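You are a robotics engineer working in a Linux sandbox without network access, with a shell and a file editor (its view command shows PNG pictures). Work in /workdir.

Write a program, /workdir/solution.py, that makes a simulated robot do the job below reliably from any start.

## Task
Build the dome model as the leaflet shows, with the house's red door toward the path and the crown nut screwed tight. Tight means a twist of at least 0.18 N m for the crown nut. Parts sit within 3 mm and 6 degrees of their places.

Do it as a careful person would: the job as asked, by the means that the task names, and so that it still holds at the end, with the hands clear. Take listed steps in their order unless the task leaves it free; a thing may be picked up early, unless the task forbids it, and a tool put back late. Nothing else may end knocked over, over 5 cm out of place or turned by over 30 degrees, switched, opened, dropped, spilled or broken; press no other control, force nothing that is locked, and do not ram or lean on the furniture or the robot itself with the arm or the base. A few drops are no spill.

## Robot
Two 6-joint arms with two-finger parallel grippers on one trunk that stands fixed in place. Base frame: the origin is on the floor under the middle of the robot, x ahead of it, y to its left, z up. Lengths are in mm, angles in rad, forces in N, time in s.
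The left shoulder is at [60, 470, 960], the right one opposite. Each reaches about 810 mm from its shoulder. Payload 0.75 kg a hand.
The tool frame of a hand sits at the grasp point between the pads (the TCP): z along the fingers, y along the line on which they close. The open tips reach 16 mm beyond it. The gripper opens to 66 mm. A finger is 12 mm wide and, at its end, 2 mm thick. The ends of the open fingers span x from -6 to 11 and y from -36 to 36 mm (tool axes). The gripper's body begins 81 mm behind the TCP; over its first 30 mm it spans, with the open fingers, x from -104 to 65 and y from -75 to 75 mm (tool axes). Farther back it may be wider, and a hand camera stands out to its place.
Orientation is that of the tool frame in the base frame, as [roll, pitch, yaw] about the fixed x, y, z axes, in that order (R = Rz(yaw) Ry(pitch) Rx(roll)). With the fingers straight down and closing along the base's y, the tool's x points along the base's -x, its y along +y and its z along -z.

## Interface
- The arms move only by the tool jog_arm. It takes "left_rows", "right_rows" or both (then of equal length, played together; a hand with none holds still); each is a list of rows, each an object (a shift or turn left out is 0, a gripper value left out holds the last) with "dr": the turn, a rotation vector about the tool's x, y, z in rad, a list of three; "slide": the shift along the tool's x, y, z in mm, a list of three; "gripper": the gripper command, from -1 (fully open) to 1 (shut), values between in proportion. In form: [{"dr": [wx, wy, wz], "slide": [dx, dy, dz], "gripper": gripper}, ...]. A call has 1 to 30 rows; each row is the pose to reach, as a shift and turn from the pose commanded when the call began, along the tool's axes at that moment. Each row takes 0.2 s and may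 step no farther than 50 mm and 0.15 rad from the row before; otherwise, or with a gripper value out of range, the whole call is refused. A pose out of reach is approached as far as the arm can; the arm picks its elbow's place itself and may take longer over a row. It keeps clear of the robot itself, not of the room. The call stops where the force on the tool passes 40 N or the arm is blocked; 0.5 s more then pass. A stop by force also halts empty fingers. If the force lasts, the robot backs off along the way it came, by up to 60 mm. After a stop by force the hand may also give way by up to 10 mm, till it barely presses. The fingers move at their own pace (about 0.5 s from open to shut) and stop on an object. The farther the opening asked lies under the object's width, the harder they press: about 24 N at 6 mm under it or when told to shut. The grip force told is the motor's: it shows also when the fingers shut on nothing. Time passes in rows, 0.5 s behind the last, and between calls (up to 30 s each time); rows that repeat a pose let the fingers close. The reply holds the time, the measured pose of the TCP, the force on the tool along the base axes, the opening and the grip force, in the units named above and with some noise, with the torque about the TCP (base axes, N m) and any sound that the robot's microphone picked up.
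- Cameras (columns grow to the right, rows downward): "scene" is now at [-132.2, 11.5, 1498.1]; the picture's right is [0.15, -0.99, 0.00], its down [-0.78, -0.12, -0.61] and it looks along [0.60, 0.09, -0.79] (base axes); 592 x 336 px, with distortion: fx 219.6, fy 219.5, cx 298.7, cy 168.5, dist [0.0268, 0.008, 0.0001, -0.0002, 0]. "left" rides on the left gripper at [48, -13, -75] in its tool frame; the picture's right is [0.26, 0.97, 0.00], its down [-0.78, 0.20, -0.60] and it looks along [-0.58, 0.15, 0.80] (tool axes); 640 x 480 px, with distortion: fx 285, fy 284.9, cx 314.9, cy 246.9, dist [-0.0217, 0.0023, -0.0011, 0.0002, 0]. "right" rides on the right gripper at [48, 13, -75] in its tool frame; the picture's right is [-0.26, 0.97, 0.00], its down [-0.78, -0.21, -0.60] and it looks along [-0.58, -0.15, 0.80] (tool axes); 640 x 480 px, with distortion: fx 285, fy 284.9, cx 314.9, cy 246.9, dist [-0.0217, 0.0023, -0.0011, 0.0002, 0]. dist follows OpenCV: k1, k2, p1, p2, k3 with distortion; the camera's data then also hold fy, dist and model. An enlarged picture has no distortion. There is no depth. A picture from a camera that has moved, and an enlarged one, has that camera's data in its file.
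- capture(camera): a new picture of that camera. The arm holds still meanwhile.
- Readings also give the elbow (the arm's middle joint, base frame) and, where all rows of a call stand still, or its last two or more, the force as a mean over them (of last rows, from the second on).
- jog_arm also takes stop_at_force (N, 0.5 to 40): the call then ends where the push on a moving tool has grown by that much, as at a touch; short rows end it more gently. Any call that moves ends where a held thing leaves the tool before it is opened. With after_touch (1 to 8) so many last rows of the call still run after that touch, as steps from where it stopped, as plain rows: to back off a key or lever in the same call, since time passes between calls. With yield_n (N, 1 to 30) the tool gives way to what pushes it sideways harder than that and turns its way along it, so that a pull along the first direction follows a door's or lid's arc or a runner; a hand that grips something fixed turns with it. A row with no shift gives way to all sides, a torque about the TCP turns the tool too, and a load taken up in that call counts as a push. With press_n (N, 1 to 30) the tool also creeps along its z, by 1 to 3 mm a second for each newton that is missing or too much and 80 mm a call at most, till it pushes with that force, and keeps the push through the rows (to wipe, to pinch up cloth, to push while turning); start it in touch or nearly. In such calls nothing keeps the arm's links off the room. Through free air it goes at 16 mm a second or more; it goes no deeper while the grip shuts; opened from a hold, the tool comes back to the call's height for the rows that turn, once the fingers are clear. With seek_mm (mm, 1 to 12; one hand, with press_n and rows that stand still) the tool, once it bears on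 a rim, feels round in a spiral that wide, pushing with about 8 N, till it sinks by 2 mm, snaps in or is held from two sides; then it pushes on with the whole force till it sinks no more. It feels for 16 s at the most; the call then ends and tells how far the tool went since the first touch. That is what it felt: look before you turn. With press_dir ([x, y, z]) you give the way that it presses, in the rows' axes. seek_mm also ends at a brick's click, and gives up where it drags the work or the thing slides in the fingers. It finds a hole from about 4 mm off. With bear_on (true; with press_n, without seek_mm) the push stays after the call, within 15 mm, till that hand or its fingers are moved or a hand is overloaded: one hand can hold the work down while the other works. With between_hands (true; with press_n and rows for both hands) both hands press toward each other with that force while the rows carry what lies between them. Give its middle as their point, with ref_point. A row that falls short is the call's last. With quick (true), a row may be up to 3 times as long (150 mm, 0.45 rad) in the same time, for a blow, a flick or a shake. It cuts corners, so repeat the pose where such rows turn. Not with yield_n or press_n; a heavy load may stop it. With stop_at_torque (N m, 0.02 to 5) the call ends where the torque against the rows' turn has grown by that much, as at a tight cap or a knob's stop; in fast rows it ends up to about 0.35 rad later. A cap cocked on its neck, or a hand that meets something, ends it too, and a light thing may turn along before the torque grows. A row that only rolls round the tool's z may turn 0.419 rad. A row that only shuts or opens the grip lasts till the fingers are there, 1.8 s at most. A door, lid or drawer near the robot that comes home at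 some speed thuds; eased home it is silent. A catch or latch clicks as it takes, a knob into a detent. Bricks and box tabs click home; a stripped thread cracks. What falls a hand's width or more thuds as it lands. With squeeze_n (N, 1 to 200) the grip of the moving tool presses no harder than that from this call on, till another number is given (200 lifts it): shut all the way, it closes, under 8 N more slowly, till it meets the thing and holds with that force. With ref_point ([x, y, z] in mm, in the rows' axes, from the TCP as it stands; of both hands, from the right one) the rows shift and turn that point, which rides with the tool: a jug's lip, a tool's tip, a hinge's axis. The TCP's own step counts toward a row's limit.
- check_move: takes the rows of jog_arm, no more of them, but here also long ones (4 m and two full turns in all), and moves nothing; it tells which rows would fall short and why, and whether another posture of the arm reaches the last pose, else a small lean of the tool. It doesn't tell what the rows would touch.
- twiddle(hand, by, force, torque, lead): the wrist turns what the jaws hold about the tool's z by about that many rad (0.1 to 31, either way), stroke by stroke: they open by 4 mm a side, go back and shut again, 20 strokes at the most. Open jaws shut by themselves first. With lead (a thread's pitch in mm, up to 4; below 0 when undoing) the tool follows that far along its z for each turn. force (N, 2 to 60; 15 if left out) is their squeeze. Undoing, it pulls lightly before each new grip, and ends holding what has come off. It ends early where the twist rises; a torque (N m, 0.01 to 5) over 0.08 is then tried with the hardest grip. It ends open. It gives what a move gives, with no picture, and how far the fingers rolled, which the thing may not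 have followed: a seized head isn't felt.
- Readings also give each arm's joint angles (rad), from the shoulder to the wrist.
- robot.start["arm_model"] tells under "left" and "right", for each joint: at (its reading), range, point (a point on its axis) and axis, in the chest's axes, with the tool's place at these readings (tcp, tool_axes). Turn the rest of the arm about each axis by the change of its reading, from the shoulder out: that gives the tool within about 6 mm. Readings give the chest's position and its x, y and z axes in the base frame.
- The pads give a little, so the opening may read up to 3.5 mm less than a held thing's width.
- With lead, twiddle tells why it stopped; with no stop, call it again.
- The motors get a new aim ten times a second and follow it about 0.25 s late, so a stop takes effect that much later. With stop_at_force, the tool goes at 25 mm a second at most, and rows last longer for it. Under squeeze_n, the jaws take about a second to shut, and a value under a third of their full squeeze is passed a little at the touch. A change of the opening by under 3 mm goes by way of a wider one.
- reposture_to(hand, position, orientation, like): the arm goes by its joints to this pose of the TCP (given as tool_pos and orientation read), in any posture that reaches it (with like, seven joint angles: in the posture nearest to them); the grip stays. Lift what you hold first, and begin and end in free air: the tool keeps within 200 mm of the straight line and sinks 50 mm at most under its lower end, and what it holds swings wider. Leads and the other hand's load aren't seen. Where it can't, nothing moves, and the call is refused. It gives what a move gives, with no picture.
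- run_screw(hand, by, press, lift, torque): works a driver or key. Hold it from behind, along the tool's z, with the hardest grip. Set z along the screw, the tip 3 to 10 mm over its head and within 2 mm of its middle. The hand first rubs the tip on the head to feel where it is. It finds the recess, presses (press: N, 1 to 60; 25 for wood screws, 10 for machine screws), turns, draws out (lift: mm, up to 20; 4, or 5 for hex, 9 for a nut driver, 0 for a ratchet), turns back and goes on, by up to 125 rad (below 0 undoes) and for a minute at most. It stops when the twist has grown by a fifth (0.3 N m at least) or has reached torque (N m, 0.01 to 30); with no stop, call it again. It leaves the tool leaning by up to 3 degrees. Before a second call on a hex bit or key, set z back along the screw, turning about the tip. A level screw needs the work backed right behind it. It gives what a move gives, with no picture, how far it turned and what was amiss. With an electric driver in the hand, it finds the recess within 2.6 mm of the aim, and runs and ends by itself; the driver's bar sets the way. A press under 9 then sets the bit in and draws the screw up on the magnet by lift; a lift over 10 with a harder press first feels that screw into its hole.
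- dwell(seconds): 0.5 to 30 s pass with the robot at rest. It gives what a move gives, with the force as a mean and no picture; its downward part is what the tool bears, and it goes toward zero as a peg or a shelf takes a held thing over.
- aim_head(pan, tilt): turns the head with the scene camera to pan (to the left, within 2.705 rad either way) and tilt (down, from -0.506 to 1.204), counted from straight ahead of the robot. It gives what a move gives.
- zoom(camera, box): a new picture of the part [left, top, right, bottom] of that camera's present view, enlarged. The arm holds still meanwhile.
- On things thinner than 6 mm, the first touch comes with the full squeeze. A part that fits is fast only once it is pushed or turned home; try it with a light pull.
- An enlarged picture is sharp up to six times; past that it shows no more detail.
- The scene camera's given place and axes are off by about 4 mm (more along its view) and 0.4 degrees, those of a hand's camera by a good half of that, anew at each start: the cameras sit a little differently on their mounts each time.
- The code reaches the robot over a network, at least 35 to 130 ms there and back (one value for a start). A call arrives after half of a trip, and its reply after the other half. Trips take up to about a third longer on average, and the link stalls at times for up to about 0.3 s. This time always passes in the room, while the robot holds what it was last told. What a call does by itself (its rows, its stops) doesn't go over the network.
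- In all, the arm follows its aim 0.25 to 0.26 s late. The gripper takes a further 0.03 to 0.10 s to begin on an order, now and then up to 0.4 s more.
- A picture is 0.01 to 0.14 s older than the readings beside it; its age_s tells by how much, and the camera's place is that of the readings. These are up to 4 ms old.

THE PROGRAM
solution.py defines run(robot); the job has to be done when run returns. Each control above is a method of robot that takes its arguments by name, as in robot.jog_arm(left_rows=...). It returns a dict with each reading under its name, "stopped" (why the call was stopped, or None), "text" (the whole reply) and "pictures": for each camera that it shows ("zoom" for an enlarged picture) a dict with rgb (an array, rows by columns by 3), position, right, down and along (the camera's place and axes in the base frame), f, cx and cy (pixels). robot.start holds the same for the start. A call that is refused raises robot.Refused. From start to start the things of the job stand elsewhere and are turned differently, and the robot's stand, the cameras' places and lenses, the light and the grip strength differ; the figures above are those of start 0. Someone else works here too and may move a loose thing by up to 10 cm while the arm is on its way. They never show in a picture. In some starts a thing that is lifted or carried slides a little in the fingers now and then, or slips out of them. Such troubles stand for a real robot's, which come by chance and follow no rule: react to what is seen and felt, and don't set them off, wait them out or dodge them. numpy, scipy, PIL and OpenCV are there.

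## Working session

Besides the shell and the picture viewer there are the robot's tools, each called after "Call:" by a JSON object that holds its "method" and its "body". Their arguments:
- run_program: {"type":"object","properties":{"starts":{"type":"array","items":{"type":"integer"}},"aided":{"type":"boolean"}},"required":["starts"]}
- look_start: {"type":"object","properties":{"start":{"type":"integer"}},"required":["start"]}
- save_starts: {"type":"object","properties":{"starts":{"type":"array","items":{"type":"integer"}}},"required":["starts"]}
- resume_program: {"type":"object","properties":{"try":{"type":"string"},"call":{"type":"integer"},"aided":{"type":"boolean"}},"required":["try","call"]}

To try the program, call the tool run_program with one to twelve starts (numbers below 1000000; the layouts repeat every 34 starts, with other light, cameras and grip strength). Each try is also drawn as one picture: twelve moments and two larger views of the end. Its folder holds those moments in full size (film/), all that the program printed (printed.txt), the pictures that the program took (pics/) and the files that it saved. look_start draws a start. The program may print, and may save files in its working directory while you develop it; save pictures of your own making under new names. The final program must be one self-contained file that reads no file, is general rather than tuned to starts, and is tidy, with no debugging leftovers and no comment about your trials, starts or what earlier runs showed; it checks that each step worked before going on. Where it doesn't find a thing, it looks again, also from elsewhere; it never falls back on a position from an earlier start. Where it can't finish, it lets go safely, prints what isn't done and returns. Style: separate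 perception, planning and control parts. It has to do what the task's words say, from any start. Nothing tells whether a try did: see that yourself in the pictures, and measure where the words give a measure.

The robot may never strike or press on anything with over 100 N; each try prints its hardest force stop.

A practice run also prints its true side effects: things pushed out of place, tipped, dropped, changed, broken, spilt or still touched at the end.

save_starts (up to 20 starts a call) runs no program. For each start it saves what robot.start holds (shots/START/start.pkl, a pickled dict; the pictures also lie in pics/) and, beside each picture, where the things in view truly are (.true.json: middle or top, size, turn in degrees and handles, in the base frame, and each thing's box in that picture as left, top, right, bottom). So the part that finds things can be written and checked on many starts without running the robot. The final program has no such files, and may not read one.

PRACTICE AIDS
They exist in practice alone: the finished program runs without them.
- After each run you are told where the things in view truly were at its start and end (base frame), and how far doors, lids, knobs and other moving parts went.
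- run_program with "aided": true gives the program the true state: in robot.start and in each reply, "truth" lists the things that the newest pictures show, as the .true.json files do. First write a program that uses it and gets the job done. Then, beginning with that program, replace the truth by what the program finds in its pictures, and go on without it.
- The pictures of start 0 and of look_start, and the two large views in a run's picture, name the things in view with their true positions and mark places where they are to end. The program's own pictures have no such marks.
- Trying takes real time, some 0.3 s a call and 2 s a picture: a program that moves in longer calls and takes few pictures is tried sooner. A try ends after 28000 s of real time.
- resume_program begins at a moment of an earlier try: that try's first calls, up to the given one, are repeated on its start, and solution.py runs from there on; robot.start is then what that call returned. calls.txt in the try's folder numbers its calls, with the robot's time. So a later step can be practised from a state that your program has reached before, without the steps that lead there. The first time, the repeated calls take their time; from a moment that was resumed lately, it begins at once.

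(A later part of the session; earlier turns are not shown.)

```bash
cd /workdir; cat src/f_belief.py
```

```text
# =============================================================================
# Perception: what is known about the arms, the cameras and the things
# =============================================================================

def spread(shift, turn):
    """Standard deviations of a twist; each argument is one number or three, the turn in degrees."""
    return np.concatenate([np.broadcast_to(shift, 3), np.broadcast_to(turn, 3) * DEG])


class Frame:
    """A pose that is known in a parent frame, up to a small twist."""

    def __init__(self, parent, local, index):
        self.parent, self.local, self.index = parent, local, index

    @property
    def pose(self):
        return self.local if self.parent is None else self.parent.pose @ self.local

    def jacobian(self, size):
        """The twist of this frame, in its own axes, for each unknown."""
        J = np.zeros((6, size)) if self.parent is None else adjoint(inv(self.local)) @ self.parent.jacobian(size)
        J[:, self.index] += np.eye(6)
        return J

    def state(self):
        return self.local

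    def restore(self, state, step):
        self.local = state @ from_twist(step[self.index])


class Thing(Frame):
    """A frame with a shape. It counts as long as it is found, together with all that it stands on."""

    def __init__(self, parent, local, index, shape):
        super().__init__(parent, local, index)
        self.shape, self.mesh, self.found = shape, shape.mesh, False

    @property
    def carriers(self):
        return [self.parent, *self.parent.carriers] if isinstance(self.parent, Thing) else []

    @property
    def known(self):
        return all(thing.found for thing in [self, *self.carriers])

    @property
    def middle(self):
        return apply(self.pose, self.shape.centre)


class ArmFrame:
    """Where a tool truly is: its joints differ from their readings by an offset, a sag and some play."""

    OFFSET = np.array([0.9, 0.6, 0.6, 2.5, 1.8, 3.0]) * DEG
    SAG = np.array([0, 0.003, 0.004, 0.01, 0.015, 0.01])
    PLAY = np.array([1.3, 1.3, 1.6, 2.5, 2.5, 2.5]) * 1e-3

    def __init__(self, side, index):
        self.side, self.index = side, index
        self.errors = np.zeros((3, 6))
        self.read = self.load = None
        self.width = 66.0

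    def error(self, load):
        return self.errors[0] + self.errors[1] * load + self.errors[2]

    @property
    def joints(self):
        return self.read + self.error(self.load)

    @property
    def pose(self):
        return tool_pose(self.side, self.joints)

    def reading_for(self, joints):
        """What the motors read when the joints truly stand so."""
        return joints - self.error(arm_load(self.side, joints))

    def jacobian(self, size):
        J, A = np.zeros((6, size)), arm_jacobian(self.side, self.joints)
        J[:, self.index] = np.hstack([A, A * self.load, A])
        return J

    def state(self):
        return self.errors

    def restore(self, state, step):
        self.errors = state + step[self.index].reshape(3, 6)


class Belief:
    """A Kalman filter over all frames."""

    def __init__(self, start, lenses):
        self.frames = []
        self.P = np.zeros((0, 0))
        self.arms, self.cameras, self.mounts, self.biases = {}, {}, {}, {}
        for side in SIDES:
            arm = self.arms[side] = ArmFrame(side, self.grow(np.r_[ArmFrame.OFFSET, ArmFrame.SAG, ArmFrame.PLAY]))
            self.frames.append(arm)
            T, told = read_pose(start, side), lenses[side].told
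            self.mounts[side] = pose(CAMERA_AT[side], (inv(T) @ told)[:3, :3])
            self.biases[side] = told[:3, 3] - apply(T, CAMERA_AT[side])
            self.cameras[side] = self.add(arm)
            self.put(self.cameras[side], arm, self.mounts[side], spread(3.0, 0.25))
        self.cameras["scene"], self.table = self.add(None), self.add(None)
        self.kit = [self.add(self.table, shape) for shape in KIT]
        self.base, self.rack = self.kit[:2]
        for k, rib in enumerate(self.all_of(RIB)):
            self.put(rib, self.rack, pose((0, (k - 2.5) * RACK_PITCH, PLATE), rot_z(np.pi)), spread((1, 1, 0.3), 1))
        self.take_readings(start)

    @property
    def things(self):
        return [thing for thing in self.kit if thing.known]

    @property
    def missing(self):
        return [thing for thing in self.kit if not thing.found]

    def all_of(self, shape):
        return [thing for thing in self.kit if thing.shape is shape]

    def grow(self, sigmas):
        size = len(self.P)
        self.P = np.pad(self.P, (0, len(sigmas)))
        index = np.arange(size, len(self.P))
        self.P[index, index] = np.square(sigmas)
        return index

    def add(self, parent, shape=None):
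        index = self.grow(np.zeros(6))
        frame = Frame(parent, np.eye(4), index) if shape is None else Thing(parent, np.eye(4), index, shape)
        self.frames.append(frame)
        return frame

    def mount_scene(self, lens):
        self.mounts["scene"] = lens.told
        self.put(self.cameras["scene"], None, lens.told, spread((4, 4, 6), 0.45))

    def put(self, frame, parent, local, sigmas):
        """Forgets what was known of a frame and gives it a new pose."""
        frame.parent, frame.local, frame.found = parent, local, True
        self.P[frame.index] = self.P[:, frame.index] = 0
        self.loosen(frame, sigmas)

    def loosen(self, frame, sigmas, at=None):
        """Lets a frame have moved by so much, along the axes of a pose in it."""
        A = np.eye(6) if at is None else adjoint(at)
        self.P[np.ix_(frame.index, frame.index)] += (A * np.square(sigmas)) @ A.T

    def tie(self, frame, other, shares):
        """Lets a frame share the error of another, along some of its axes."""
        F = np.eye(len(self.P))
        F[frame.index] += np.diag(shares) @ adjoint(inv(frame.pose) @ other.pose) @ other.jacobian(len(F))
        self.P = F @ self.P @ F.T

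    def unsettle(self):
        """Doubts what has been learnt about the offsets of the joints."""
        for arm in self.arms.values():
            self.P[arm.index[:6], arm.index[:6]] += (0.4 * ArmFrame.OFFSET) ** 2

    def attach(self, frame, parent):
        """Hands a frame over to another parent, where it is."""
        F = np.eye(len(self.P))
        F[frame.index] = self.relative(frame, parent)
        frame.parent, frame.local = parent, inv(parent.pose) @ frame.pose
        self.P = F @ self.P @ F.T

    def lose(self, thing):
        if thing.parent in self.arms.values():
            self.attach(thing, self.table)
        thing.found = False

    def held(self, arm):
        return [thing for thing in self.things if thing.parent is arm]

    def relative(self, frame, other):
        """The twist of a frame against another, in its own axes, for each unknown."""
        size = len(self.P)
        return frame.jacobian(size) - adjoint(inv(frame.pose) @ other.pose) @ other.jacobian(size)

    def covariance(self, frame, other, point=(0, 0, 0)):
        """Covariance, along the base axes, of a point of a frame against another frame."""
        J = frame.pose[:3, :3] @ np.c_[np.eye(3), -skew(point)] @ self.relative(frame, other)
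        return J @ self.P @ J.T

    def doubt(self, frame, other, point=(0, 0, 0)):
        """Its standard deviation in the worst direction."""
        return float(np.sqrt(max(np.linalg.eigvalsh(self.covariance(frame, other, point))[-1], 0)))

    def take_readings(self, reply):
        """Follows the arms to their new readings; the farther they went, the less is known of their play."""
        for side, arm in self.arms.items():
            read = solve_joints(side, read_pose(reply, side))
            if arm.read is not None:
                moved = np.abs(read - arm.read).max()
                kept, play = np.exp(-moved / 0.8 - 0.03 * min(moved / 0.01, 1)), arm.index[12:]
                arm.errors = arm.errors * [[1], [1], [kept]]
                self.P[play] *= kept
                self.P[:, play] *= kept
                self.P[play, play] += (1 - kept ** 2) * ArmFrame.PLAY ** 2
            arm.read, arm.load, arm.width = read, arm_load(side, read), float(reply[side + "_width"])

    def take_camera(self, name, picture):
        """Gives the pose of a picture in its camera's frame; an arm may have crept since its reading."""
        told = self.mounts[name]
        if name in self.arms:
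            arm = self.arms[name]
            T = tool_pose(name, arm.read)
            told = T @ told
            arm.read = solve_joints(name, shifted(T, picture.told[:3, 3] - told[:3, 3] - self.biases[name]))
        return pose(R=told[:3, :3].T @ picture.told[:3, :3])

    def snapshot(self):
        return [frame.state() for frame in self.frames]

    def restore(self, snapshot, step=None):
        step = np.zeros(len(self.P)) if step is None else step
        for frame, state in zip(self.frames, snapshot):
            frame.restore(state, step)

    def robot_items(self):
        """The meshes of both arms with their poses; a camera's own housing comes under its name."""
        items = []
        for side, arm in self.arms.items():
            T = arm.pose
            items += [(FINGERS[sign], T @ pose((0, sign * arm.width / 2, 0)), None) for sign in (1, -1)]
            items += [(HAND_MESH, T, None), (CAMERA_MESH[side], T, side)]
            items += [(LINK_MESH, link, None) for link in link_poses(side, arm.joints)]
        return items

    def items(self, camera_name):
        """All that a camera may see."""
        return ([(thing.mesh, thing.pose) for thing in self.things]
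                + [(mesh, T) for mesh, T, owner in self.robot_items() if owner != camera_name])


def read_pose(reply, side):
    return pose(reply[side + "_tool_pos"], Rotation.from_euler("xyz", reply[side + "_orientation"]).as_matrix())


# =============================================================================
# Perception: fitting the belief to a picture
# =============================================================================

LEAST_QUALITY = {NUT.mesh: 0.25, HOUSE.mesh: 0.35, TREE.mesh: 0.35}


class Finger:
    """A finger as something to be fitted."""

    def __init__(self, arm, sign):
        self.arm, self.mesh, self.local = arm, FINGERS[sign], pose((0, sign * arm.width / 2, 0))

    @property
    def pose(self):
        return self.arm.pose @ self.local

    def jacobian(self, size):
        return adjoint(inv(self.local)) @ self.arm.jacobian(size)


class Match:
    """The edges of one thing in one picture, and how they move with the unknowns."""

    def __init__(self, fit, drawing, thing):
        self.thing = thing
        self.T = inv(fit.camera_pose) @ thing.pose
        self.edges = Edges(drawing, thing.mesh, self.T)
        self.link = fit.belief.relative(thing, fit.camera)
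        self.quality = self.overall = 0.0
        if len(self.edges):
            self.J = self.edges.jacobian(self.T)[1]
            self.middle = self.edges.points.mean(0)

    def __len__(self):
        return len(self.edges)

    @property
    def good(self):
        return self.quality > LEAST_QUALITY.get(self.thing.mesh, 0.45)

    def plain_count(self):
        return int(self.edges.plain.sum())

    def pixel_doubt(self, P):
        """Standard deviation of the edges' offsets in the picture."""
        variance = np.einsum("ni,ij,nj->n", self.J, self.link @ P @ self.link.T, self.J)
        return float(np.sqrt(max(np.percentile(variance, 85), 0)))

    def shift_link(self):
        """The shift of the thing's middle in the picture, for each unknown."""
        x, y, z = apply(self.T, self.middle)
        lens = self.edges.picture.f / z * np.array([[1, 0, -x / z], [0, 1, -y / z]])
        return lens @ self.T[:3, :3] @ np.c_[np.eye(3), -skew(self.middle)] @ self.link

    def best_shift(self, mean, covariance):
        """Slides the edges over the picture; gives the best shift, its step and how well it matched."""
        edges = self.edges
        reach = np.minimum(3.5 * np.sqrt(np.diag(covariance)) + 2, 160)
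        step = max(1.5, reach.max() / 22)
        shifts = np.stack(np.meshgrid(*[np.arange(-r, r + step, step) for r in reach]), -1).reshape(-1, 2)
        penalty = np.einsum("ni,ij,nj->n", shifts, np.linalg.inv(covariance + np.eye(2)), shifts)
        shifts, penalty = shifts[penalty < 13] + mean, penalty[penalty < 13]
        chosen = np.flatnonzero(edges.plain) if self.plain_count() >= 15 else np.arange(len(edges))
        chosen = chosen[::1 + len(chosen) // 110]
        at, gap = edges.pixel[chosen, None] + shifts, edges.normal[chosen, None] * (0.7 * step + 1.5)
        score = edges.strength(edges.picture.colours(at - gap), edges.picture.colours(at + gap), chosen).mean(0)
        best = np.argmax(score - 0.008 * penalty)
        return shifts[best], step, score[best]

    def information(self, step, sigma):
        """What the edges say about the unknowns after a step; errors that all edges share limit it."""
        gap, weight = settle(self.J @ (self.link @ step), self.places, self.strengths, sigma)
        plain = self.edges.plain
        self.overall = float(weight.mean())
        self.quality = float(weight[plain].mean()) if plain.sum() >= 10 else self.overall
        weight = weight * np.where(plain, 1, 0.5) / max(sigma, 1.0) ** 2
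        H, b = self.J.T @ (self.J * weight[:, None]), self.J.T @ (weight * gap)
        seen = apply(self.T, self.middle)
        ray, distance = self.T[:3, :3].T @ unit(seen), norm(seen)
        shared = np.diag(spread(np.hypot(0.08, 0.2 * distance / self.edges.picture.f), 0.12) ** 2)
        shared[:3, :3] += np.outer(ray, ray) * (distance * (0.001 + 0.25 / (self.edges.pixel.std(0).max() + 1))) ** 2
        A = adjoint(pose(self.middle))
        damp = np.linalg.inv(np.eye(6) + H @ A @ shared @ A.T)
        return self.link.T @ damp @ H @ self.link, self.link.T @ damp @ b


class Fit:
    """Corrects the belief by one picture; results holds the match of each thing in view."""

    def __init__(self, belief, name, picture):
        self.belief, self.name, self.picture = belief, name, picture
        self.camera, self.turn = belief.cameras[name], belief.take_camera(name, picture)
        self.results = {}

    @property
    def camera_pose(self):
        return self.camera.pose @ self.turn

    def matches(self, things):
        drawing = Drawing(self.picture, self.camera_pose, self.belief.items(self.name))
        found = [Match(self, drawing, thing) for thing in things if self.in_view(thing)]
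        return sorted([match for match in found if len(match) >= 14], key=lambda match: -match.plain_count())

    def in_view(self, thing):
        points = apply(inv(self.camera_pose) @ thing.pose, thing.mesh.points)
        pixels = self.picture.project(points[points[:, 2] > NEAR])
        return len(pixels) > 0 and np.all(pixels.max(0) > 0) and np.all(pixels.min(0) < self.picture.size)

    def slide(self, matches):
        """A first, coarse step; gives it with the covariance that is left."""
        step, P = np.zeros(len(self.belief.P)), self.belief.P
        for match in matches:
            link = match.shift_link()
            covariance = link @ P @ link.T
            if np.trace(covariance) > 5:
                shift, grain, score = match.best_shift(link @ step, covariance)
                if score > 0.25:
                    gain = P @ link.T @ np.linalg.inv(covariance + np.eye(2) * (0.5 * grain + 0.7) ** 2)
                    step, P = step + gain @ (shift - link @ step), P - gain @ link @ P
        return step, P

    def refine(self, matches, step, P):
        """Pulls the edges onto their matches; gives the whole step and the covariance that is left."""
        prior, more = self.belief.P, np.zeros(len(step))
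        for match in matches:
            match.reach = int(np.clip(3 * match.pixel_doubt(P) + 2, 4, 24))
            match.places, match.strengths = match.edges.search(match.reach)
        for share in (1, 0.8, 0.6, 0.45, 0.3, 0.15, 0, 0):
            H, b = np.zeros_like(prior), np.zeros(len(step))
            for match in matches:
                more_H, more_b = match.information(more, 0.9 * (match.reach / 1.6) ** share)
                H, b = H + more_H, b + more_b
            P = np.linalg.solve(np.eye(len(H)) + prior @ H, prior)
            more = P @ (b + H @ (step + more)) - step
        return step + more, (P + P.T) / 2, max(np.abs(m.J @ (m.link @ more)).max() for m in matches)

    def run(self, things, rounds=4):
        belief, before = self.belief, self.belief.snapshot()
        matches = self.matches(things)
        step, P = self.slide(matches)
        stale = step.any()
        for _ in range(rounds):
            if stale:
                belief.restore(before, step)
                matches = self.matches(things)
            if not matches:
                break
            step, P, moved = self.refine(matches, step, P)
            if moved < 3:
                break
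            stale = True
        self.results.update({match.thing: match for match in matches})
        good = [match.thing for match in matches if match.good]
        if good and len(good) == len(matches):
            belief.restore(before, step)
            belief.P = P
            return self
        belief.restore(before)
        return self.run(good, rounds) if good else self

    def blotchiness(self, thing):
        """How far a thing's pixels are from the colours and the shading that its faces should have."""
        mesh, picture = thing.mesh, self.picture
        drawing = Drawing(picture, self.camera_pose, [(mesh, thing.pose), *self.belief.items(self.name)])
        shown = cv2.erode((drawing.item[drawing.face] == 0).astype(np.uint8), np.ones((3, 3))) > 0
        faces, colours = drawing.face[shown] - 1, picture.smooth[shown] * picture.gain
        if len(faces) < 20:
            return 1.0
        materials, light = mesh.materials[faces], light_of(colours)
        terms = np.c_[materials[:, None] == np.unique(materials), mesh.normals[faces]]
        shading = light - terms @ np.linalg.lstsq(terms, light, rcond=None)[0]
        hues = hue_of(colours) - HUES[materials]
        return float(np.sqrt(np.mean(shading ** 2 + 0.2 * ((hues - np.median(hues, axis=0)) ** 2).sum(1))))

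    def surroundings(self, thing):
        """The colours, as they are in the picture, of the table round a thing."""
        edges = self.results[thing].edges
        sides = edges.pixel[:, None] + np.array([-8, -5, 5, 8])[:, None] * edges.normal[:, None]
        return self.picture.colours(sides)[np.repeat(~edges.hues.any(2), 2, axis=1)] / self.picture.gain

    def showed(self, thing, least):
        """The thing should show with at least so many plain edge points."""
        return thing in self.results and self.results[thing].plain_count() >= least

    def saw(self, thing, least=20):
        return self.showed(thing, least) and self.results[thing].good

    def missed(self, thing, least=25):
        """The thing should have shown, and there is hardly a trace of it."""
        return self.showed(thing, least) and self.results[thing].quality < 0.17
```

```bash
cd /workdir; cat src/l_insert.py src/o_job.py
```

```text
# =============================================================================
# Control: setting a part into its place
# =============================================================================

class Insertion:
    """Sets the thing in a hand into its place, while the other hand's camera watches from another side."""

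    def __init__(self, skills, hand, place, goal):
        self.skills, self.belief, self.hand, self.place, self.thing = skills, skills.belief, hand, place, hand.load
        self.turn = pose(R=rot_z(yaw_of(inv(place.aim) @ goal)))
        self.watcher = "scene"

    def tool(self, height):
        """The tool's pose with the thing so high above its seat."""
        return lifted(self.place.aim @ self.turn, height) @ inv(self.thing.local)

    @property
    def offset(self):
        return inv(self.place.aim @ self.turn) @ self.thing.pose

    @property
    def height(self):
        return self.thing.pose[2, 3] - self.place.pose[2, 3]

    @property
    def inside(self):
        """The thing is past the rim."""
        return self.height <= self.place.entry - 3.2

    @property
    def caught(self):
        """One end of the thing has stayed behind, so that it leans."""
        return lean_of(self.offset) > 3.5 * DEG

    def post_watcher(self):
        hand, place, T = self.hand, self.place, self.tool(0)
        postures = solve_joints(hand.side, np.array([T, lifted(T, place.entry + 30), backed(T, BACK)]))
        targets = apply(place.aim, [(0, 0, place.entry + 3), (0, 0, place.entry + 14)])
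        own = unit((T @ self.belief.cameras[hand.side].local)[:3, 3] - targets[0])
        side = OTHER[hand.side]
        if self.skills.watch(side, targets, lambda ways: 1.5 * (ways @ own) ** 2, postures, [self.thing, place.parent]):
            self.watcher = side
        else:
            self.skills.rest(side)
        fit = self.skills.eyes.look(self.watcher, self.belief.things)
        if fit.missed(self.belief.base):
            raise Setback("the base is not where it was")
        return fit

    def measure(self, shift, turn):
        """Measures the held thing against its place with two cameras."""
        thing, place = self.thing, self.place
        for scale in (1, 4):
            ball = (apply(place.pose, UP * place.entry) + thing.middle) / 2, max(0.8 * thing.shape.radius, 42)
            fits = self.skills.see_load(self.hand, scale * shift, scale * turn, place.marks, self.watcher, ball)
            seen = any(fit.saw(thing) for fit in fits) and not any(fit.missed(thing) for fit in fits)
            if seen and any(fit.saw(mark) for fit in fits for mark in place.marks):
                return
            self.skills.jolted()
        raise Setback(f"the {thing.shape.name} and its place do not show as expected")

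    def line_up(self):
        """Brings the thing to just above the rim."""
        low = self.place.entry + 3.5
        self.hand.glide(self.tool(low))
        for attempt in range(5):
            self.hand.run_up(self.tool(low + 20), self.tool(low))
            if self.place.stray(self.offset) < 0.9 + 0.1 * attempt and lean_of(self.offset) < 1.5 * DEG:
                break

    def lower(self, height, stride):
        count = int(abs(self.height - height) / stride) + 1
        self.hand.follow([self.tool(h) for h in np.linspace(self.height, height, count + 1)[1:]], learn=False)

    def rock(self, down, sideways):
        self.hand.rock(self.tool(self.height - 2), self.thing.pose[:3, 3], down, sideways)
        self.skills.jolted()

    def enter(self):
        """Lowers the thing past the rim; tells whether it went in."""
        self.hand.carry_on([self.tool(h) for h in np.linspace(self.height, max(self.place.entry - 6, -1), 5)])
        if not self.inside:
            self.rock(3.0, 1.8)
        return self.inside

    def seat(self):
        """Lowers the thing to its seat; tells whether it got there."""
        for _ in range(2):
            self.lower(-2.0, 4)
            if self.height > 1.2:
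                self.rock(4.0, 1.5)
            self.measure(0.7, 2)
            if self.caught or not 1.5 < self.height < self.place.entry - 2:
                break
        return self.height <= 1.5

    def release(self):
        """Lets go, and looks how the thing sits."""
        skills, place, thing = self.skills, self.place, self.thing
        drop = max(self.height, 0)
        self.belief.put(thing, place.parent, place.local @ self.turn, np.zeros(6))
        skills.let_go(self.hand)
        skills.jolted()
        for scale in (1, 3):
            self.belief.loosen(thing, scale * spread((0.6, 0.6, 1 + 0.6 * drop), 1.5))
            fits = [skills.eyes.look(name, [thing, *place.marks], thing.middle, thing.shape.radius + 35)
                    for name in (self.hand.side, self.watcher)]
            if any(fit.saw(thing) for fit in fits):
                return
        raise Setback(f"the {thing.shape.name} does not show in its place")

    def run(self):
        skills, hand, place, planned = self.skills, self.hand, self.place, self.hand.hold
        skills.make_room(hand.side, [self.tool(0), self.tool(90)])
        skills.move(hand, solve_joints(hand.side, self.tool(place.entry + 34)))
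        fits = skills.see_load(hand, 0.5, 1, [self.belief.base])
        find_in_fingers(self.belief, [*fits, self.post_watcher()], self.thing)
        skills.check_slide(hand, planned)
        for attempt in range(4):
            hand.glide(self.tool(place.entry + 20), learn=not attempt)
            self.measure(*((0.7, 2) if attempt else (0.3, 0.5)))
            skills.check_slide(hand, planned)
            self.line_up()
            deep = self.enter() and (self.seat() or (attempt > 0 and self.inside))
            if deep and (attempt > 1 or not self.caught):
                return self.release()
        raise Setback(f"the {self.thing.shape.name} does not go in")
# =============================================================================
# Control: the job
# =============================================================================

class Job:
    """Works through the leaflet; after a setback it takes stock and goes on from what it finds."""

    PATIENCE = 7

    def __init__(self, robot):
        reply = robot.dwell(seconds=1.5)
        lenses = {side: Picture(robot.capture(camera=side)["pictures"][side]).balance() for side in SIDES}
        self.belief = Belief(reply, lenses)
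        for side, arm in self.belief.arms.items():
            Fit(self.belief, side, lenses[side]).run([Finger(arm, sign) for sign in (1, -1)])
        link = Link(robot, self.belief, reply)
        self.eyes = Eyes(link, lenses)
        self.skills = Skills(link, self.eyes)
        self.survey = Survey(self.skills)
        self.places, self.filled, self.tight = leaflet(self.belief), {}, False
        self.part, self.failed = None, {thing: [] for thing in self.belief.kit}

    def begin(self):
        """Takes the arms out of the way and finds the things."""
        for side, hand in self.skills.hands.items():
            hand.regain_aim()
            hand.play(eased([hand.arm.joints, hand.arm.joints - 0.1 * np.eye(6)[1], rest_joints(side)]))
        self.survey.find_base()
        self.survey.search_table()
        self.survey.calibrate()
        self.survey.verify(self.belief.things)
        self.survey.find_missing()

    def holder(self, thing):
        return next((hand for hand in self.skills.hands.values() if hand.load is thing), None)

    def review(self):
        """Brings the list of filled places up to date with what has been seen."""
        for place in self.places:
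            thing = self.filled.pop(place, None)
            covered = any(other.shape in COVERS.get(place.shape, ()) for other in self.filled)
            for other in self.belief.all_of(place.shape):
                limit = 0.75 if other is not thing else 1.5 if covered else 0.95
                if other.known and place.parent.known and not self.holder(other) and place.misfit(other) < limit:
                    self.filled[place] = other
                    if other.parent is not place.parent:
                        self.belief.attach(other, place.parent)

    def next_place(self):
        """The first empty place; a part that is already in a hand goes first."""
        empty = [place for place in self.places if place not in self.filled]
        held = [hand.load.shape for hand in self.skills.hands.values() if hand.load is not None]
        return min(empty, key=lambda place: place.shape not in held, default=None)

    def choose_part(self, place):
        """The part for a place: one in a hand, in its way, or astray, before those that wait; from right to left."""
        spare = [thing for thing in self.belief.all_of(place.shape) if thing.known and thing not in self.filled.values()]
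        if not spare or not place.parent.known:
            raise Setback(f"a part for the {place.name} was not found")
        return min(spare, key=lambda thing: (not self.holder(thing), norm(place.offset(thing)[:3, 3]) > 30,
                                             thing not in self.survey.haunts, thing.pose[1, 3]))

    def fill(self, place):
        """Takes a part to a place, from hand to hand if need be."""
        skills, thing = self.skills, self.choose_part(place)
        self.part = thing
        origin = self.survey.haunts.get(thing, [(thing.parent, thing.local)])[0]
        self.survey.haunts[thing] = [origin, (place.parent, place.local)]
        for _ in range(7):
            hand = self.holder(thing)
            step = next_step(self.belief, thing, place.aim, hand and hand.hold, self.failed[thing])
            if step.kind is None:
                raise Setback(f"there is no way to take the {thing.shape.name} to its place")
            self.failed[thing].append(step.hold or hand.hold)
            if step.kind == "pick":
                skills.pick_up(thing, step.hold)
            elif step.kind == "hand over":
                skills.hand_over(hand, step.hold, step.at)
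            elif step.kind == "set down":
                skills.set_down(hand, step.at)
            else:
                Insertion(skills, hand, place, step.at).run()
                break
            self.failed[thing].pop()
        if thing.shape is HOUSE:
            self.survey.find_door(thing)
        self.review()
        if place not in self.filled:
            raise Setback(f"the {place.name} does not sit right")

    def recover(self):
        """After a setback: gets the hands clear and takes stock."""
        skills, part = self.skills, self.part
        for hand in skills.hands.values():
            if hand.load is not None and hand.arm.width < 2:
                self.belief.lose(hand.load)
        hands = sorted(skills.hands.values(), key=lambda hand: hand.load is not None)
        for hand in hands:
            skills.withdraw(hand)
        for hand in hands:
            skills.rest(hand.side)
        self.belief.unsettle()
        waiting = part is not None and part.known and part.parent in (self.belief.table, self.belief.rack)
        self.survey.take_stock([part] * waiting)
        self.review()
        if not waiting:
            self.inspect()

    def inspect(self):
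        """Measures all parts on the model anew."""
        for place, thing in self.filled.items():
            self.belief.put(thing, place.parent, place.seat(thing), spread(0, (0, 0, 3 * (thing.shape is MAST))))
        self.survey.inspect([thing for thing in self.belief.things if self.belief.base in thing.carriers])
        self.review()

    def work(self):
        """Does the next step; tells whether there was one."""
        place = self.next_place()
        if place is not None and place.shape is NUT:
            self.inspect()
            place = self.next_place()
        if place is not None:
            self.tight = False
            if not self.holder(self.part):
                self.survey.take_stock()
            self.fill(place)
        elif not self.tight:
            self.part = self.filled[self.places[-1]]
            Screwing(self.skills, self.part).run()
            self.tight = True
            self.inspect()
        else:
            return False
        return True

    def run(self):
        """Goes on till the job is done, or till one place has had too many setbacks."""
        setbacks, begun, shaken = {}, False, False
        while True:
            try:
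                if not begun:
                    self.begin()
                elif shaken:
                    self.recover()
                begun, shaken = True, False
                if not self.work():
                    return
            except Setback as setback:
                print("Setback:", setback)
                shaken, place = True, self.next_place()
                setbacks[place] = setbacks.get(place, 0) + 1
                if setbacks[place] > self.PATIENCE:
                    return

    def free_hand(self, hand):
        """Puts down what a hand holds, and takes it clear."""
        self.skills.withdraw(hand)
        if hand.load is not None:
            step = Router(self.belief, hand.load, hand.load.pose).laying_down(hand.hold)
            if step.kind is None:
                raise Setback(f"there is no room for the {hand.load.shape.name}")
            self.skills.set_down(hand, step.at)
        self.skills.rest(hand.side)

    def finish(self):
        """Frees the hands and tells what is not done."""
        for hand in sorted(self.skills.hands.values(), key=lambda hand: hand.load is not None):
            for _ in range(3):
                try:
                    self.free_hand(hand)
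                    break
                except Setback as setback:
                    print("Setback:", setback)
        undone = [place.name for place in self.places if place not in self.filled]
        undone += [] if self.tight else ["tightening the nut"]
        print("Not done: " + ", ".join(undone) if undone else "The model is built and the crown nut is tight.")


def run(robot):
    job = Job(robot)
    try:
        job.run()
    finally:
        job.finish()
```

```bash
cd /workdir; cat src/i_grasps.py
```

```text
# =============================================================================
# Planning: grasps, and routes from a thing's pose to its place
# =============================================================================

OPEN = 66.0
X_AXIS, Y_AXIS = np.eye(3)[:2]
BACK, LIFT, KNURL_GRIP = 65.0, 42.0, 9.0


def pinches(shape, grain):
    """Where a shape can be pinched: (point, closing axis, width, how ill that suits setting it in).

    A direction may follow: the fingers then come that way, and their tips go just as far as the point.
    """
    if shape is HOUSE:
        return [((0, 0, z), axis, width, cost + z / 100)
                for z in (21, 25) for axis, width, cost in ((Y_AXIS, 34, 0), (X_AXIS, 46, 0.1))]
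    if shape is ROOF:
        return [((0, 0, 16), X_AXIS, 50, 0), ((0, 0, 13), Y_AXIS, 40, 1.2)]
    if shape is TREE:
        return [((0, 0, 41), X_AXIS, 26, 0), ((0, 0, 16), X_AXIS, 8, 1.0)]
    if shape is MAST:
        return [((0, 0, z), heading(a), width, cost) for a in np.arange(0, 60, 15) * DEG
                for z, width, cost in ((55, 13.8, 0), (85, 13.8, 0.3), (129, 54, 1.2))]
    if shape is HOOP:
        return [((108.35, 0, z), X_AXIS, 7.3, (z - 9) / 10) for z in (9, 11)]
    if shape is NUT:
        return [(KNURL_GRIP * UP, X_AXIS, 25.8, 0.2, -UP), ((0, 0, 3), X_AXIS, 38, 5)]
    faces = [(rib_point(RIB_RADIUS, a), Y_AXIS, 6) for a in np.arange(12, 77, 8 * grain) * DEG]
    edges = [(rib_point(RIB_RADIUS, a), rot_y(-a)[0:3, 0], 14) for a in np.array([14, 44, 58, 72]) * DEG]
    return ([(point, axis, width, -point[0] / 45 + point[2] / 200 + (width > 6) * 0.6) for point, axis, width in faces + edges]
            + [(point + 1.3 * way, axis, width, 5, way) for point, axis, width in edges for way in (Y_AXIS, -Y_AXIS)])


def pinching_tool(point, R, way=None):
    """The pose of a tool with its pads at a point, or with its fingertips that far along a direction."""
    if way is not None:
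        point = point - way * ((FINGERS[1].points[-4:] - PAD) @ (way @ R)).max()
    return pose(point, R) @ pose(-PAD)


def backed(T, distance):
    """Tool poses drawn back along their fingers."""
    return T @ pose((0, 0, -distance))


def lifted(T, height):
    return pose((0, 0, height)) @ T


def doorstep(T):
    """Where a hand stops to look on its way to a grasp."""
    return lifted(backed(T, BACK), 25)


def opening(width):
    """How far the fingers open on their way to a thing."""
    return min(OPEN, width + 20)


def loosened(width):
    """How far they open to let go of it."""
    return min(OPEN, 1.45 * width + 7)


def symmetry_turns(shape):
    count = shape.symmetry or 24
    return np.array([pose(R=rot_z(k * 2 * np.pi / count)) for k in range(count)])


class Grasps:
    """All ways to hold a shape: tool poses in its frame. Those of one kind differ by its symmetry alone.

    A grain under 1 sets them closer together.
    """

    def __init__(self, shape, grain):
        found, angles = [], np.arange(-180, 180, 10 * grain) * DEG
        for point, axis, width, cost, *way in pinches(shape, grain):
            first = unit(np.cross(axis, np.cross(axis, UP)))
            for sign, angle in itertools.product((1, -1)[:1 + shape.symmetry % 2], angles):
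                z = rot(axis * angle) @ first
                tool = pinching_tool(point, np.c_[np.cross(sign * axis, z), sign * axis, z], *way)
                if (not way or z @ way[0] > 0.45) and self.fits(shape, tool, width):
                    found.append((tool, width, cost))
        turns = symmetry_turns(shape)
        self.tools = np.array([turn @ tool for tool, _, _ in found for turn in turns])
        self.widths, self.costs = np.repeat([row[1:] for row in found], len(turns), axis=0).T
        self.copies = len(turns)

    def unlike(self, tool):
        """How much each grasp differs from a tool pose."""
        return np.linalg.norm((self.tools - tool)[:, :3] * (1, 1, 1, 0.015), axis=(1, 2))

    @staticmethod
    def fits(shape, tool, width):
        """The hand touches the shape nowhere but at the pinch."""
        points = apply(inv(tool), shape.cloud)
        checks = [(0, width + 2, 0.6)] + [(back, loosened(width), 1.2) for back in (0, 12, 25, 45)]
        return all(hand_gap(side, points + (0, 0, back), gap, 3) > least
                   for back, gap, least in checks for side in SIDES[:1 + (back == 0)])


grasps_of = functools.lru_cache(None)(Grasps)


def posture_cost(side, stacks, least=0.06):
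    """How ill the arm stands at the worst of several stacks of tool poses; infinite if out of reach."""
    q = solve_joints(side, np.asarray(stacks))
    room = joint_room(q).min(0)
    jump = np.abs(q - q[0]).max((0, -1))
    straight = 1.5 * np.maximum(0.6 - q[0, ..., 4], 0) + 1.5 * np.maximum(0.85 - q[..., 2].min(0), 0)
    cost = np.maximum(1 - room / 0.3, 0) ** 2 + straight + 0.03 * np.abs(q[0, ..., 3:]).sum(-1)
    return np.where((room > least) & (jump < 0.9), cost, np.inf)


def clearance_cost(space, checks, ease):
    """Cost of the tightest of some (tool pose, opening, least clearance); infinite if one is too tight."""
    spare = 8.0
    for T, width, least in checks:
        spare = min(spare, space.hand_gap(T, width, least + max(spare, 0)) - least)
        if spare < -ease:
            return np.inf
    return 0.7 * (1 - spare / 8) ** 2


def pick_costs(space, tools, widths, ease, more):
    """Costs of picking up with each tool pose, on top of some more; ease lets the hand come closer to things."""
    costs = posture_cost(space.side, [tools, doorstep(tools), lifted(tools, LIFT)], 0.06 - 0.012 * ease) + more
    for i in np.flatnonzero(np.isfinite(costs)):
        T, wide = tools[i], opening(widths[i])
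        costs[i] += clearance_cost(space, [(T, wide, 1.5), (backed(T, 20), wide, 4), (backed(T, 40), wide, 5),
                                           (doorstep(T), wide, 14), (lifted(T, 20), widths[i], 3),
                                           (lifted(T, LIFT), widths[i], 5)], ease)
    return costs


def place_costs(space, tools, widths, ease):
    """Likewise for setting a thing down."""
    costs = posture_cost(space.side, [tools, backed(tools, BACK), lifted(tools, LIFT + 15)], max(0.1 - 0.03 * ease, 0))
    for i in np.flatnonzero(np.isfinite(costs)):
        T, wide = tools[i], loosened(widths[i])
        costs[i] += clearance_cost(space, [(T, wide, 1.5), (backed(T, 20), wide, 4), (backed(T, 40), wide, 5),
                                           (backed(T, BACK), wide, 8), (lifted(T, 20), widths[i], 3),
                                           (lifted(T, LIFT), widths[i], 6)], ease)
    return costs


def way_out(space, T, width):
    """A pose to which an empty hand can go straight from among things; back along its fingers if that is free."""
    def merit(end):
        joints = solve_joints(space.side, np.array([between(T, end, share) for share in (0.15, 0.3, 0.5, 0.75, 1)]))
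        return sum(min(space.arm_gap(q, width, most=4), 4) for q in joints) + 300 * min(joint_room(joints).min(), 0)
    ends = [backed(T, BACK), doorstep(T), backed(T, 30), lifted(T, LIFT)]
    return ends[np.argmax([merit(end) - 2 * k for k, end in enumerate(ends)])]


class Hold:
    """A hand on a thing: the tool's pose in the thing's frame."""

    def __init__(self, side, tool, width):
        self.side, self.tool, self.width = side, tool, width


class Step:
    """The next step on a thing's way, with the cost of the whole way.

    Its kind is "pick" (with a hold), "hand over" (to a hold, at a pose), "set down" or "set in" (at a pose).
    """

    def __init__(self, cost, kind=None, hold=None, at=None):
        self.cost, self.kind, self.hold, self.at = cost, kind, hold, at


MEETING_TURNS = Rotation.random(700, random_state=0).as_matrix()
SET_DOWN_COST = {HOUSE: 1.2, ROOF: 1.2, NUT: 1.2, TREE: 2.2, MAST: 5.0}
SET_DOWN_SPOTS = ([(-55, y, TURF) for y in (-68, 68)] + [(x, y, 0) for x, side in ((-150, 115), (-110, 160), (-50, 195))
                                                         for y in (-side, side)])
FREE_SPOTS = [(x, side * y, 0) for x in (-140, -80, -10) for y in (170, 240, 310, 380, 450) for side in (1, -1)]


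class Router:
    """Plans how a thing gets to its place: which hand picks it up, and how it changes hands on the way."""

    HANDOVER = 1.2

    def __init__(self, belief, thing, goal, failed=(), grain=1.0, ease=0.0):
        self.belief, self.thing, self.goal, self.ease = belief, thing, goal, ease
        self.grasps = grasps = grasps_of(thing.shape, grain)
        self.spaces = {side: Space(belief, side, skip=[thing]) for side in SIDES}
        self.placing, self.retaking = {}, {}
        self.shunning = {side: np.zeros(len(grasps.tools)) for side in SIDES}
        for hold in failed:
            self.shunning[hold.side] += 0.8 * np.exp(-(grasps.unlike(hold.tool) / 0.7) ** 2)
        for side in SIDES:
            costs = place_costs(self.spaces[side], goal @ grasps.tools, grasps.widths, ease) + grasps.costs
            self.placing[side] = np.repeat(costs.reshape(-1, grasps.copies).min(1), grasps.copies) + self.shunning[side]

    def hold(self, side, index):
        return Hold(side, self.grasps.tools[index], self.grasps.widths[index])

    def picking(self, side, T, more):
        """Costs of each grasp on the thing where it stands at T, on top of some more."""
        return pick_costs(self.spaces[side], T @ self.grasps.tools, self.grasps.widths, self.ease, more)

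    def varied(self, costs, count, apart=0.3):
        """Indices of some cheap grasps that are unlike each other."""
        chosen, costs = [], costs.copy()
        while len(chosen) < count and np.isfinite(costs.min()):
            chosen.append(int(np.argmin(costs)))
            costs[self.grasps.unlike(self.grasps.tools[chosen[-1]]) < 1.5 * apart] = np.inf
        return chosen

    def setting_in(self, hold):
        """The way straight to the cheapest of the equivalent goals."""
        goals = self.goal @ symmetry_turns(self.thing.shape)
        costs = place_costs(self.spaces[hold.side], goals @ hold.tool, np.full(len(goals), hold.width), self.ease + 2.5)
        like = np.argmin(self.grasps.unlike(hold.tool))
        cost = costs.min() + self.grasps.costs[like] + self.shunning[hold.side][like] - 0.4
        return Step(cost, "set in", at=goals[np.argmin(costs)])

    @staticmethod
    def sharing_cost(giver, taker):
        """Cost of two hands being on the thing together; infinite if they would touch."""
        spare = 12.0
        for taker_back, giver_back in ((0, 0), (15, 0), (0, 15), (35, 0), (0, 35), (BACK, 0), (0, BACK)):
            T = inv(backed(taker.tool, taker_back)) @ backed(giver.tool, giver_back)
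            for width in (giver.width, loosened(giver.width)):
                points = apply(T, hand_cloud(giver.side, width))
                spare = min(spare, hand_gap(taker.side, points, opening(taker.width), spare + 5) - 5)
                if spare < 0:
                    return np.inf
        return 0.6 * (1 - spare / 12) ** 2

    def meeting(self, giver, taker):
        """The cheapest pose of the thing in the air that both hands reach, with its cost."""
        middle = (giver.tool[:3, 3] + taker.tool[:3, 3]) / 2
        x, _, table = self.belief.base.pose[:3, 3]
        poses = np.tile(np.eye(4), (4, len(MEETING_TURNS), 1, 1))
        poses[..., :3, :3] = MEETING_TURNS
        x = np.clip(x - 150, 320, 380)
        places = np.array([(x, 0, table + 210), (x, 70, table + 230), (x, -70, table + 230), (x, 0, table + 290)])
        poses[..., :3, 3] = places[:, None] - MEETING_TURNS @ middle
        poses = poses.reshape(-1, 4, 4)
        costs = (poses[:, :3, :3] @ middle + poses[:, :3, 3] - table - 210)[:, 2] / 400
        for hold in (giver, taker):
            costs = costs + posture_cost(hold.side, [poses @ hold.tool, poses @ backed(hold.tool, BACK)])
        for i in np.argsort(costs)[:25]:
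            if np.isfinite(costs[i]) and self.can_meet(poses[i], giver, taker):
                return 0.5 * costs[i], poses[i]
        return np.inf, None

    def can_meet(self, T, giver, taker):
        if self.spaces["left"].load_gap(apply(T, self.thing.shape.cloud[::5]), 30) < 25:
            return False
        joints = {hold.side: solve_joints(hold.side, T @ hold.tool) for hold in (giver, taker)}
        for side, q in joints.items():
            elbow, wrist = arm_frames(side, q)[1][2:4]
            other = arm_cloud(OTHER[side], joints[OTHER[side]], OPEN)
            if self.spaces[side].arm_gap(q, OPEN, most=35) < 30 or segment_gaps(other, elbow, wrist).min() < 80:
                return False
        return True

    def one_handover(self, giver, limit):
        """The cheapest way with one handover, if it costs less than a limit."""
        side, best, tried = OTHER[giver.side], Step(limit), 0
        for i in self.varied(self.placing[side], 60, 0.2):
            cost = self.placing[side][i] + self.HANDOVER
            if cost >= best.cost or tried >= 12:
                break
            taker = self.hold(side, i)
            cost += self.sharing_cost(giver, taker)
            if cost < best.cost:
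                more, T = self.meeting(giver, taker)
                tried += 1
                if cost + more < best.cost:
                    best = Step(cost + more, "hand over", taker, T)
        return best

    def two_handovers(self, giver, limit):
        """Likewise, where the thing comes back to the hand that has it."""
        best, tried = Step(limit), 0
        least = self.placing[giver.side].min() + 2 * self.HANDOVER
        weight = np.linalg.norm(self.grasps.tools[:, :3, 3] - self.thing.shape.centre, axis=1) / 300
        for i in self.varied(weight + self.grasps.costs / 10, 90, 0.5):
            if least >= best.cost or tried >= 8:
                break
            taker = self.hold(OTHER[giver.side], i)
            cost = self.HANDOVER + self.sharing_cost(giver, taker)
            if cost + least - self.HANDOVER < best.cost:
                more, T = self.meeting(giver, taker)
                if T is not None:
                    rest = self.one_handover(taker, best.cost - cost - more)
                    tried += 1
                    if rest.kind:
                        best = Step(cost + more + rest.cost, "hand over", taker, T)
        return best

    def retaking_cost(self, T):
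        """Cost of the way on for the thing where it stands at T."""
        turn = wrap(yaw_of(T), 2 * np.pi / (self.thing.shape.symmetry or 24))
        key = (*T[:3, 3].round(), round(turn, 2))
        if key not in self.retaking:
            self.retaking[key] = min(self.picking(side, T, self.placing[side]).min() for side in SIDES)
        return self.retaking[key]

    def setting_down(self, giver, limit):
        """Likewise, where the thing is stood up on the way and picked up anew."""
        best, space, shape = Step(limit), self.spaces[giver.side], self.thing.shape
        first = SET_DOWN_COST.get(shape, np.inf)
        least = first + min(costs.min() for costs in self.placing.values())
        for spot in SET_DOWN_SPOTS if least < limit else ():
            T = self.belief.base.pose @ pose(spot)
            if space.tree.query(apply(T, shape.cloud[::3] + 14 * UP))[0].min() < 13:
                continue
            poses = T @ np.array([pose(R=rot_z(turn)) for turn in np.arange(0, 360, 30) * DEG])
            costs = place_costs(space, poses @ giver.tool, np.full(len(poses), giver.width), self.ease)
            for i in np.flatnonzero(costs + least < best.cost):
                cost = first + costs[i] + self.retaking_cost(poses[i])
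                if cost < best.cost:
                    best = Step(cost, "set down", at=poses[i])
        return best

    def onward(self, hold):
        """The next step for a thing that is held; its kind is None if there is no way."""
        best = self.setting_in(hold)
        best = best if np.isfinite(best.cost) else Step(np.inf)
        for way in (self.one_handover, self.setting_down, self.two_handovers):
            step = way(hold, best.cost)
            best = step if step.kind else best
        return best

    def laying_down(self, hold):
        """A pose on the table in which to leave the held thing: at rest if that can be, else as it hangs."""
        shape, space = self.thing.shape, self.spaces[hold.side]
        hanging = grounded(shape, self.thing.pose[:3, :3])
        turns = np.array([pose(R=rot_z(turn)) for turn in np.arange(0, 360, 30) * DEG])
        for rests in (rest_poses(shape), [hanging], [lifted(hanging, 15)]):
            poses = np.concatenate([self.belief.table.pose @ pose(spot) @ turns @ rest for spot in FREE_SPOTS for rest in rests])
            costs = posture_cost(hold.side, [poses @ hold.tool])
            for T in poses[np.argsort(costs)[:np.isfinite(costs).sum()]]:
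                if (space.tree.query(apply(T, shape.cloud[::5]), distance_upper_bound=30)[0].min() > 20
                        and np.isfinite(place_costs(space, (T @ hold.tool)[None], [hold.width], 1.0)[0])):
                    return Step(0, "set down", at=T)
        return Step(np.inf)

    def pick(self):
        """The first step for a thing that stands or lies about."""
        picking = {side: self.picking(side, self.thing.pose, self.shunning[side]) for side in SIDES}
        best = Step(np.inf)
        for side in SIDES:
            costs = picking[side] + self.placing[side]
            if costs.min() < best.cost:
                best = Step(costs.min(), "pick", self.hold(side, np.argmin(costs)))
        for way, choices in ((self.setting_down, 3), (self.one_handover, 8), (self.two_handovers, 2)):
            for side in SIDES:
                costs = picking[side] + self.grasps.costs / 10
                for i in self.varied(costs, choices, 0.4):
                    rest = way(self.hold(side, i), best.cost - costs[i])
                    if rest.kind:
                        best = Step(costs[i] + rest.cost, "pick", self.hold(side, i))
        return best


def next_step(belief, thing, goal, hold, failed):
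    """The next step on a thing's way; where there is no roomy way, finer grasps and tighter ways are tried.

    A held thing that gets no farther is laid down.
    """
    for grain, ease in ((1.0, 0.0), (1 / 3, 1.5), (1 / 3, 4.5)):
        router = Router(belief, thing, goal, failed, grain, ease)
        step = router.pick() if hold is None else router.onward(hold)
        if step.kind:
            return step
    return step if hold is None else router.laying_down(hold)
```

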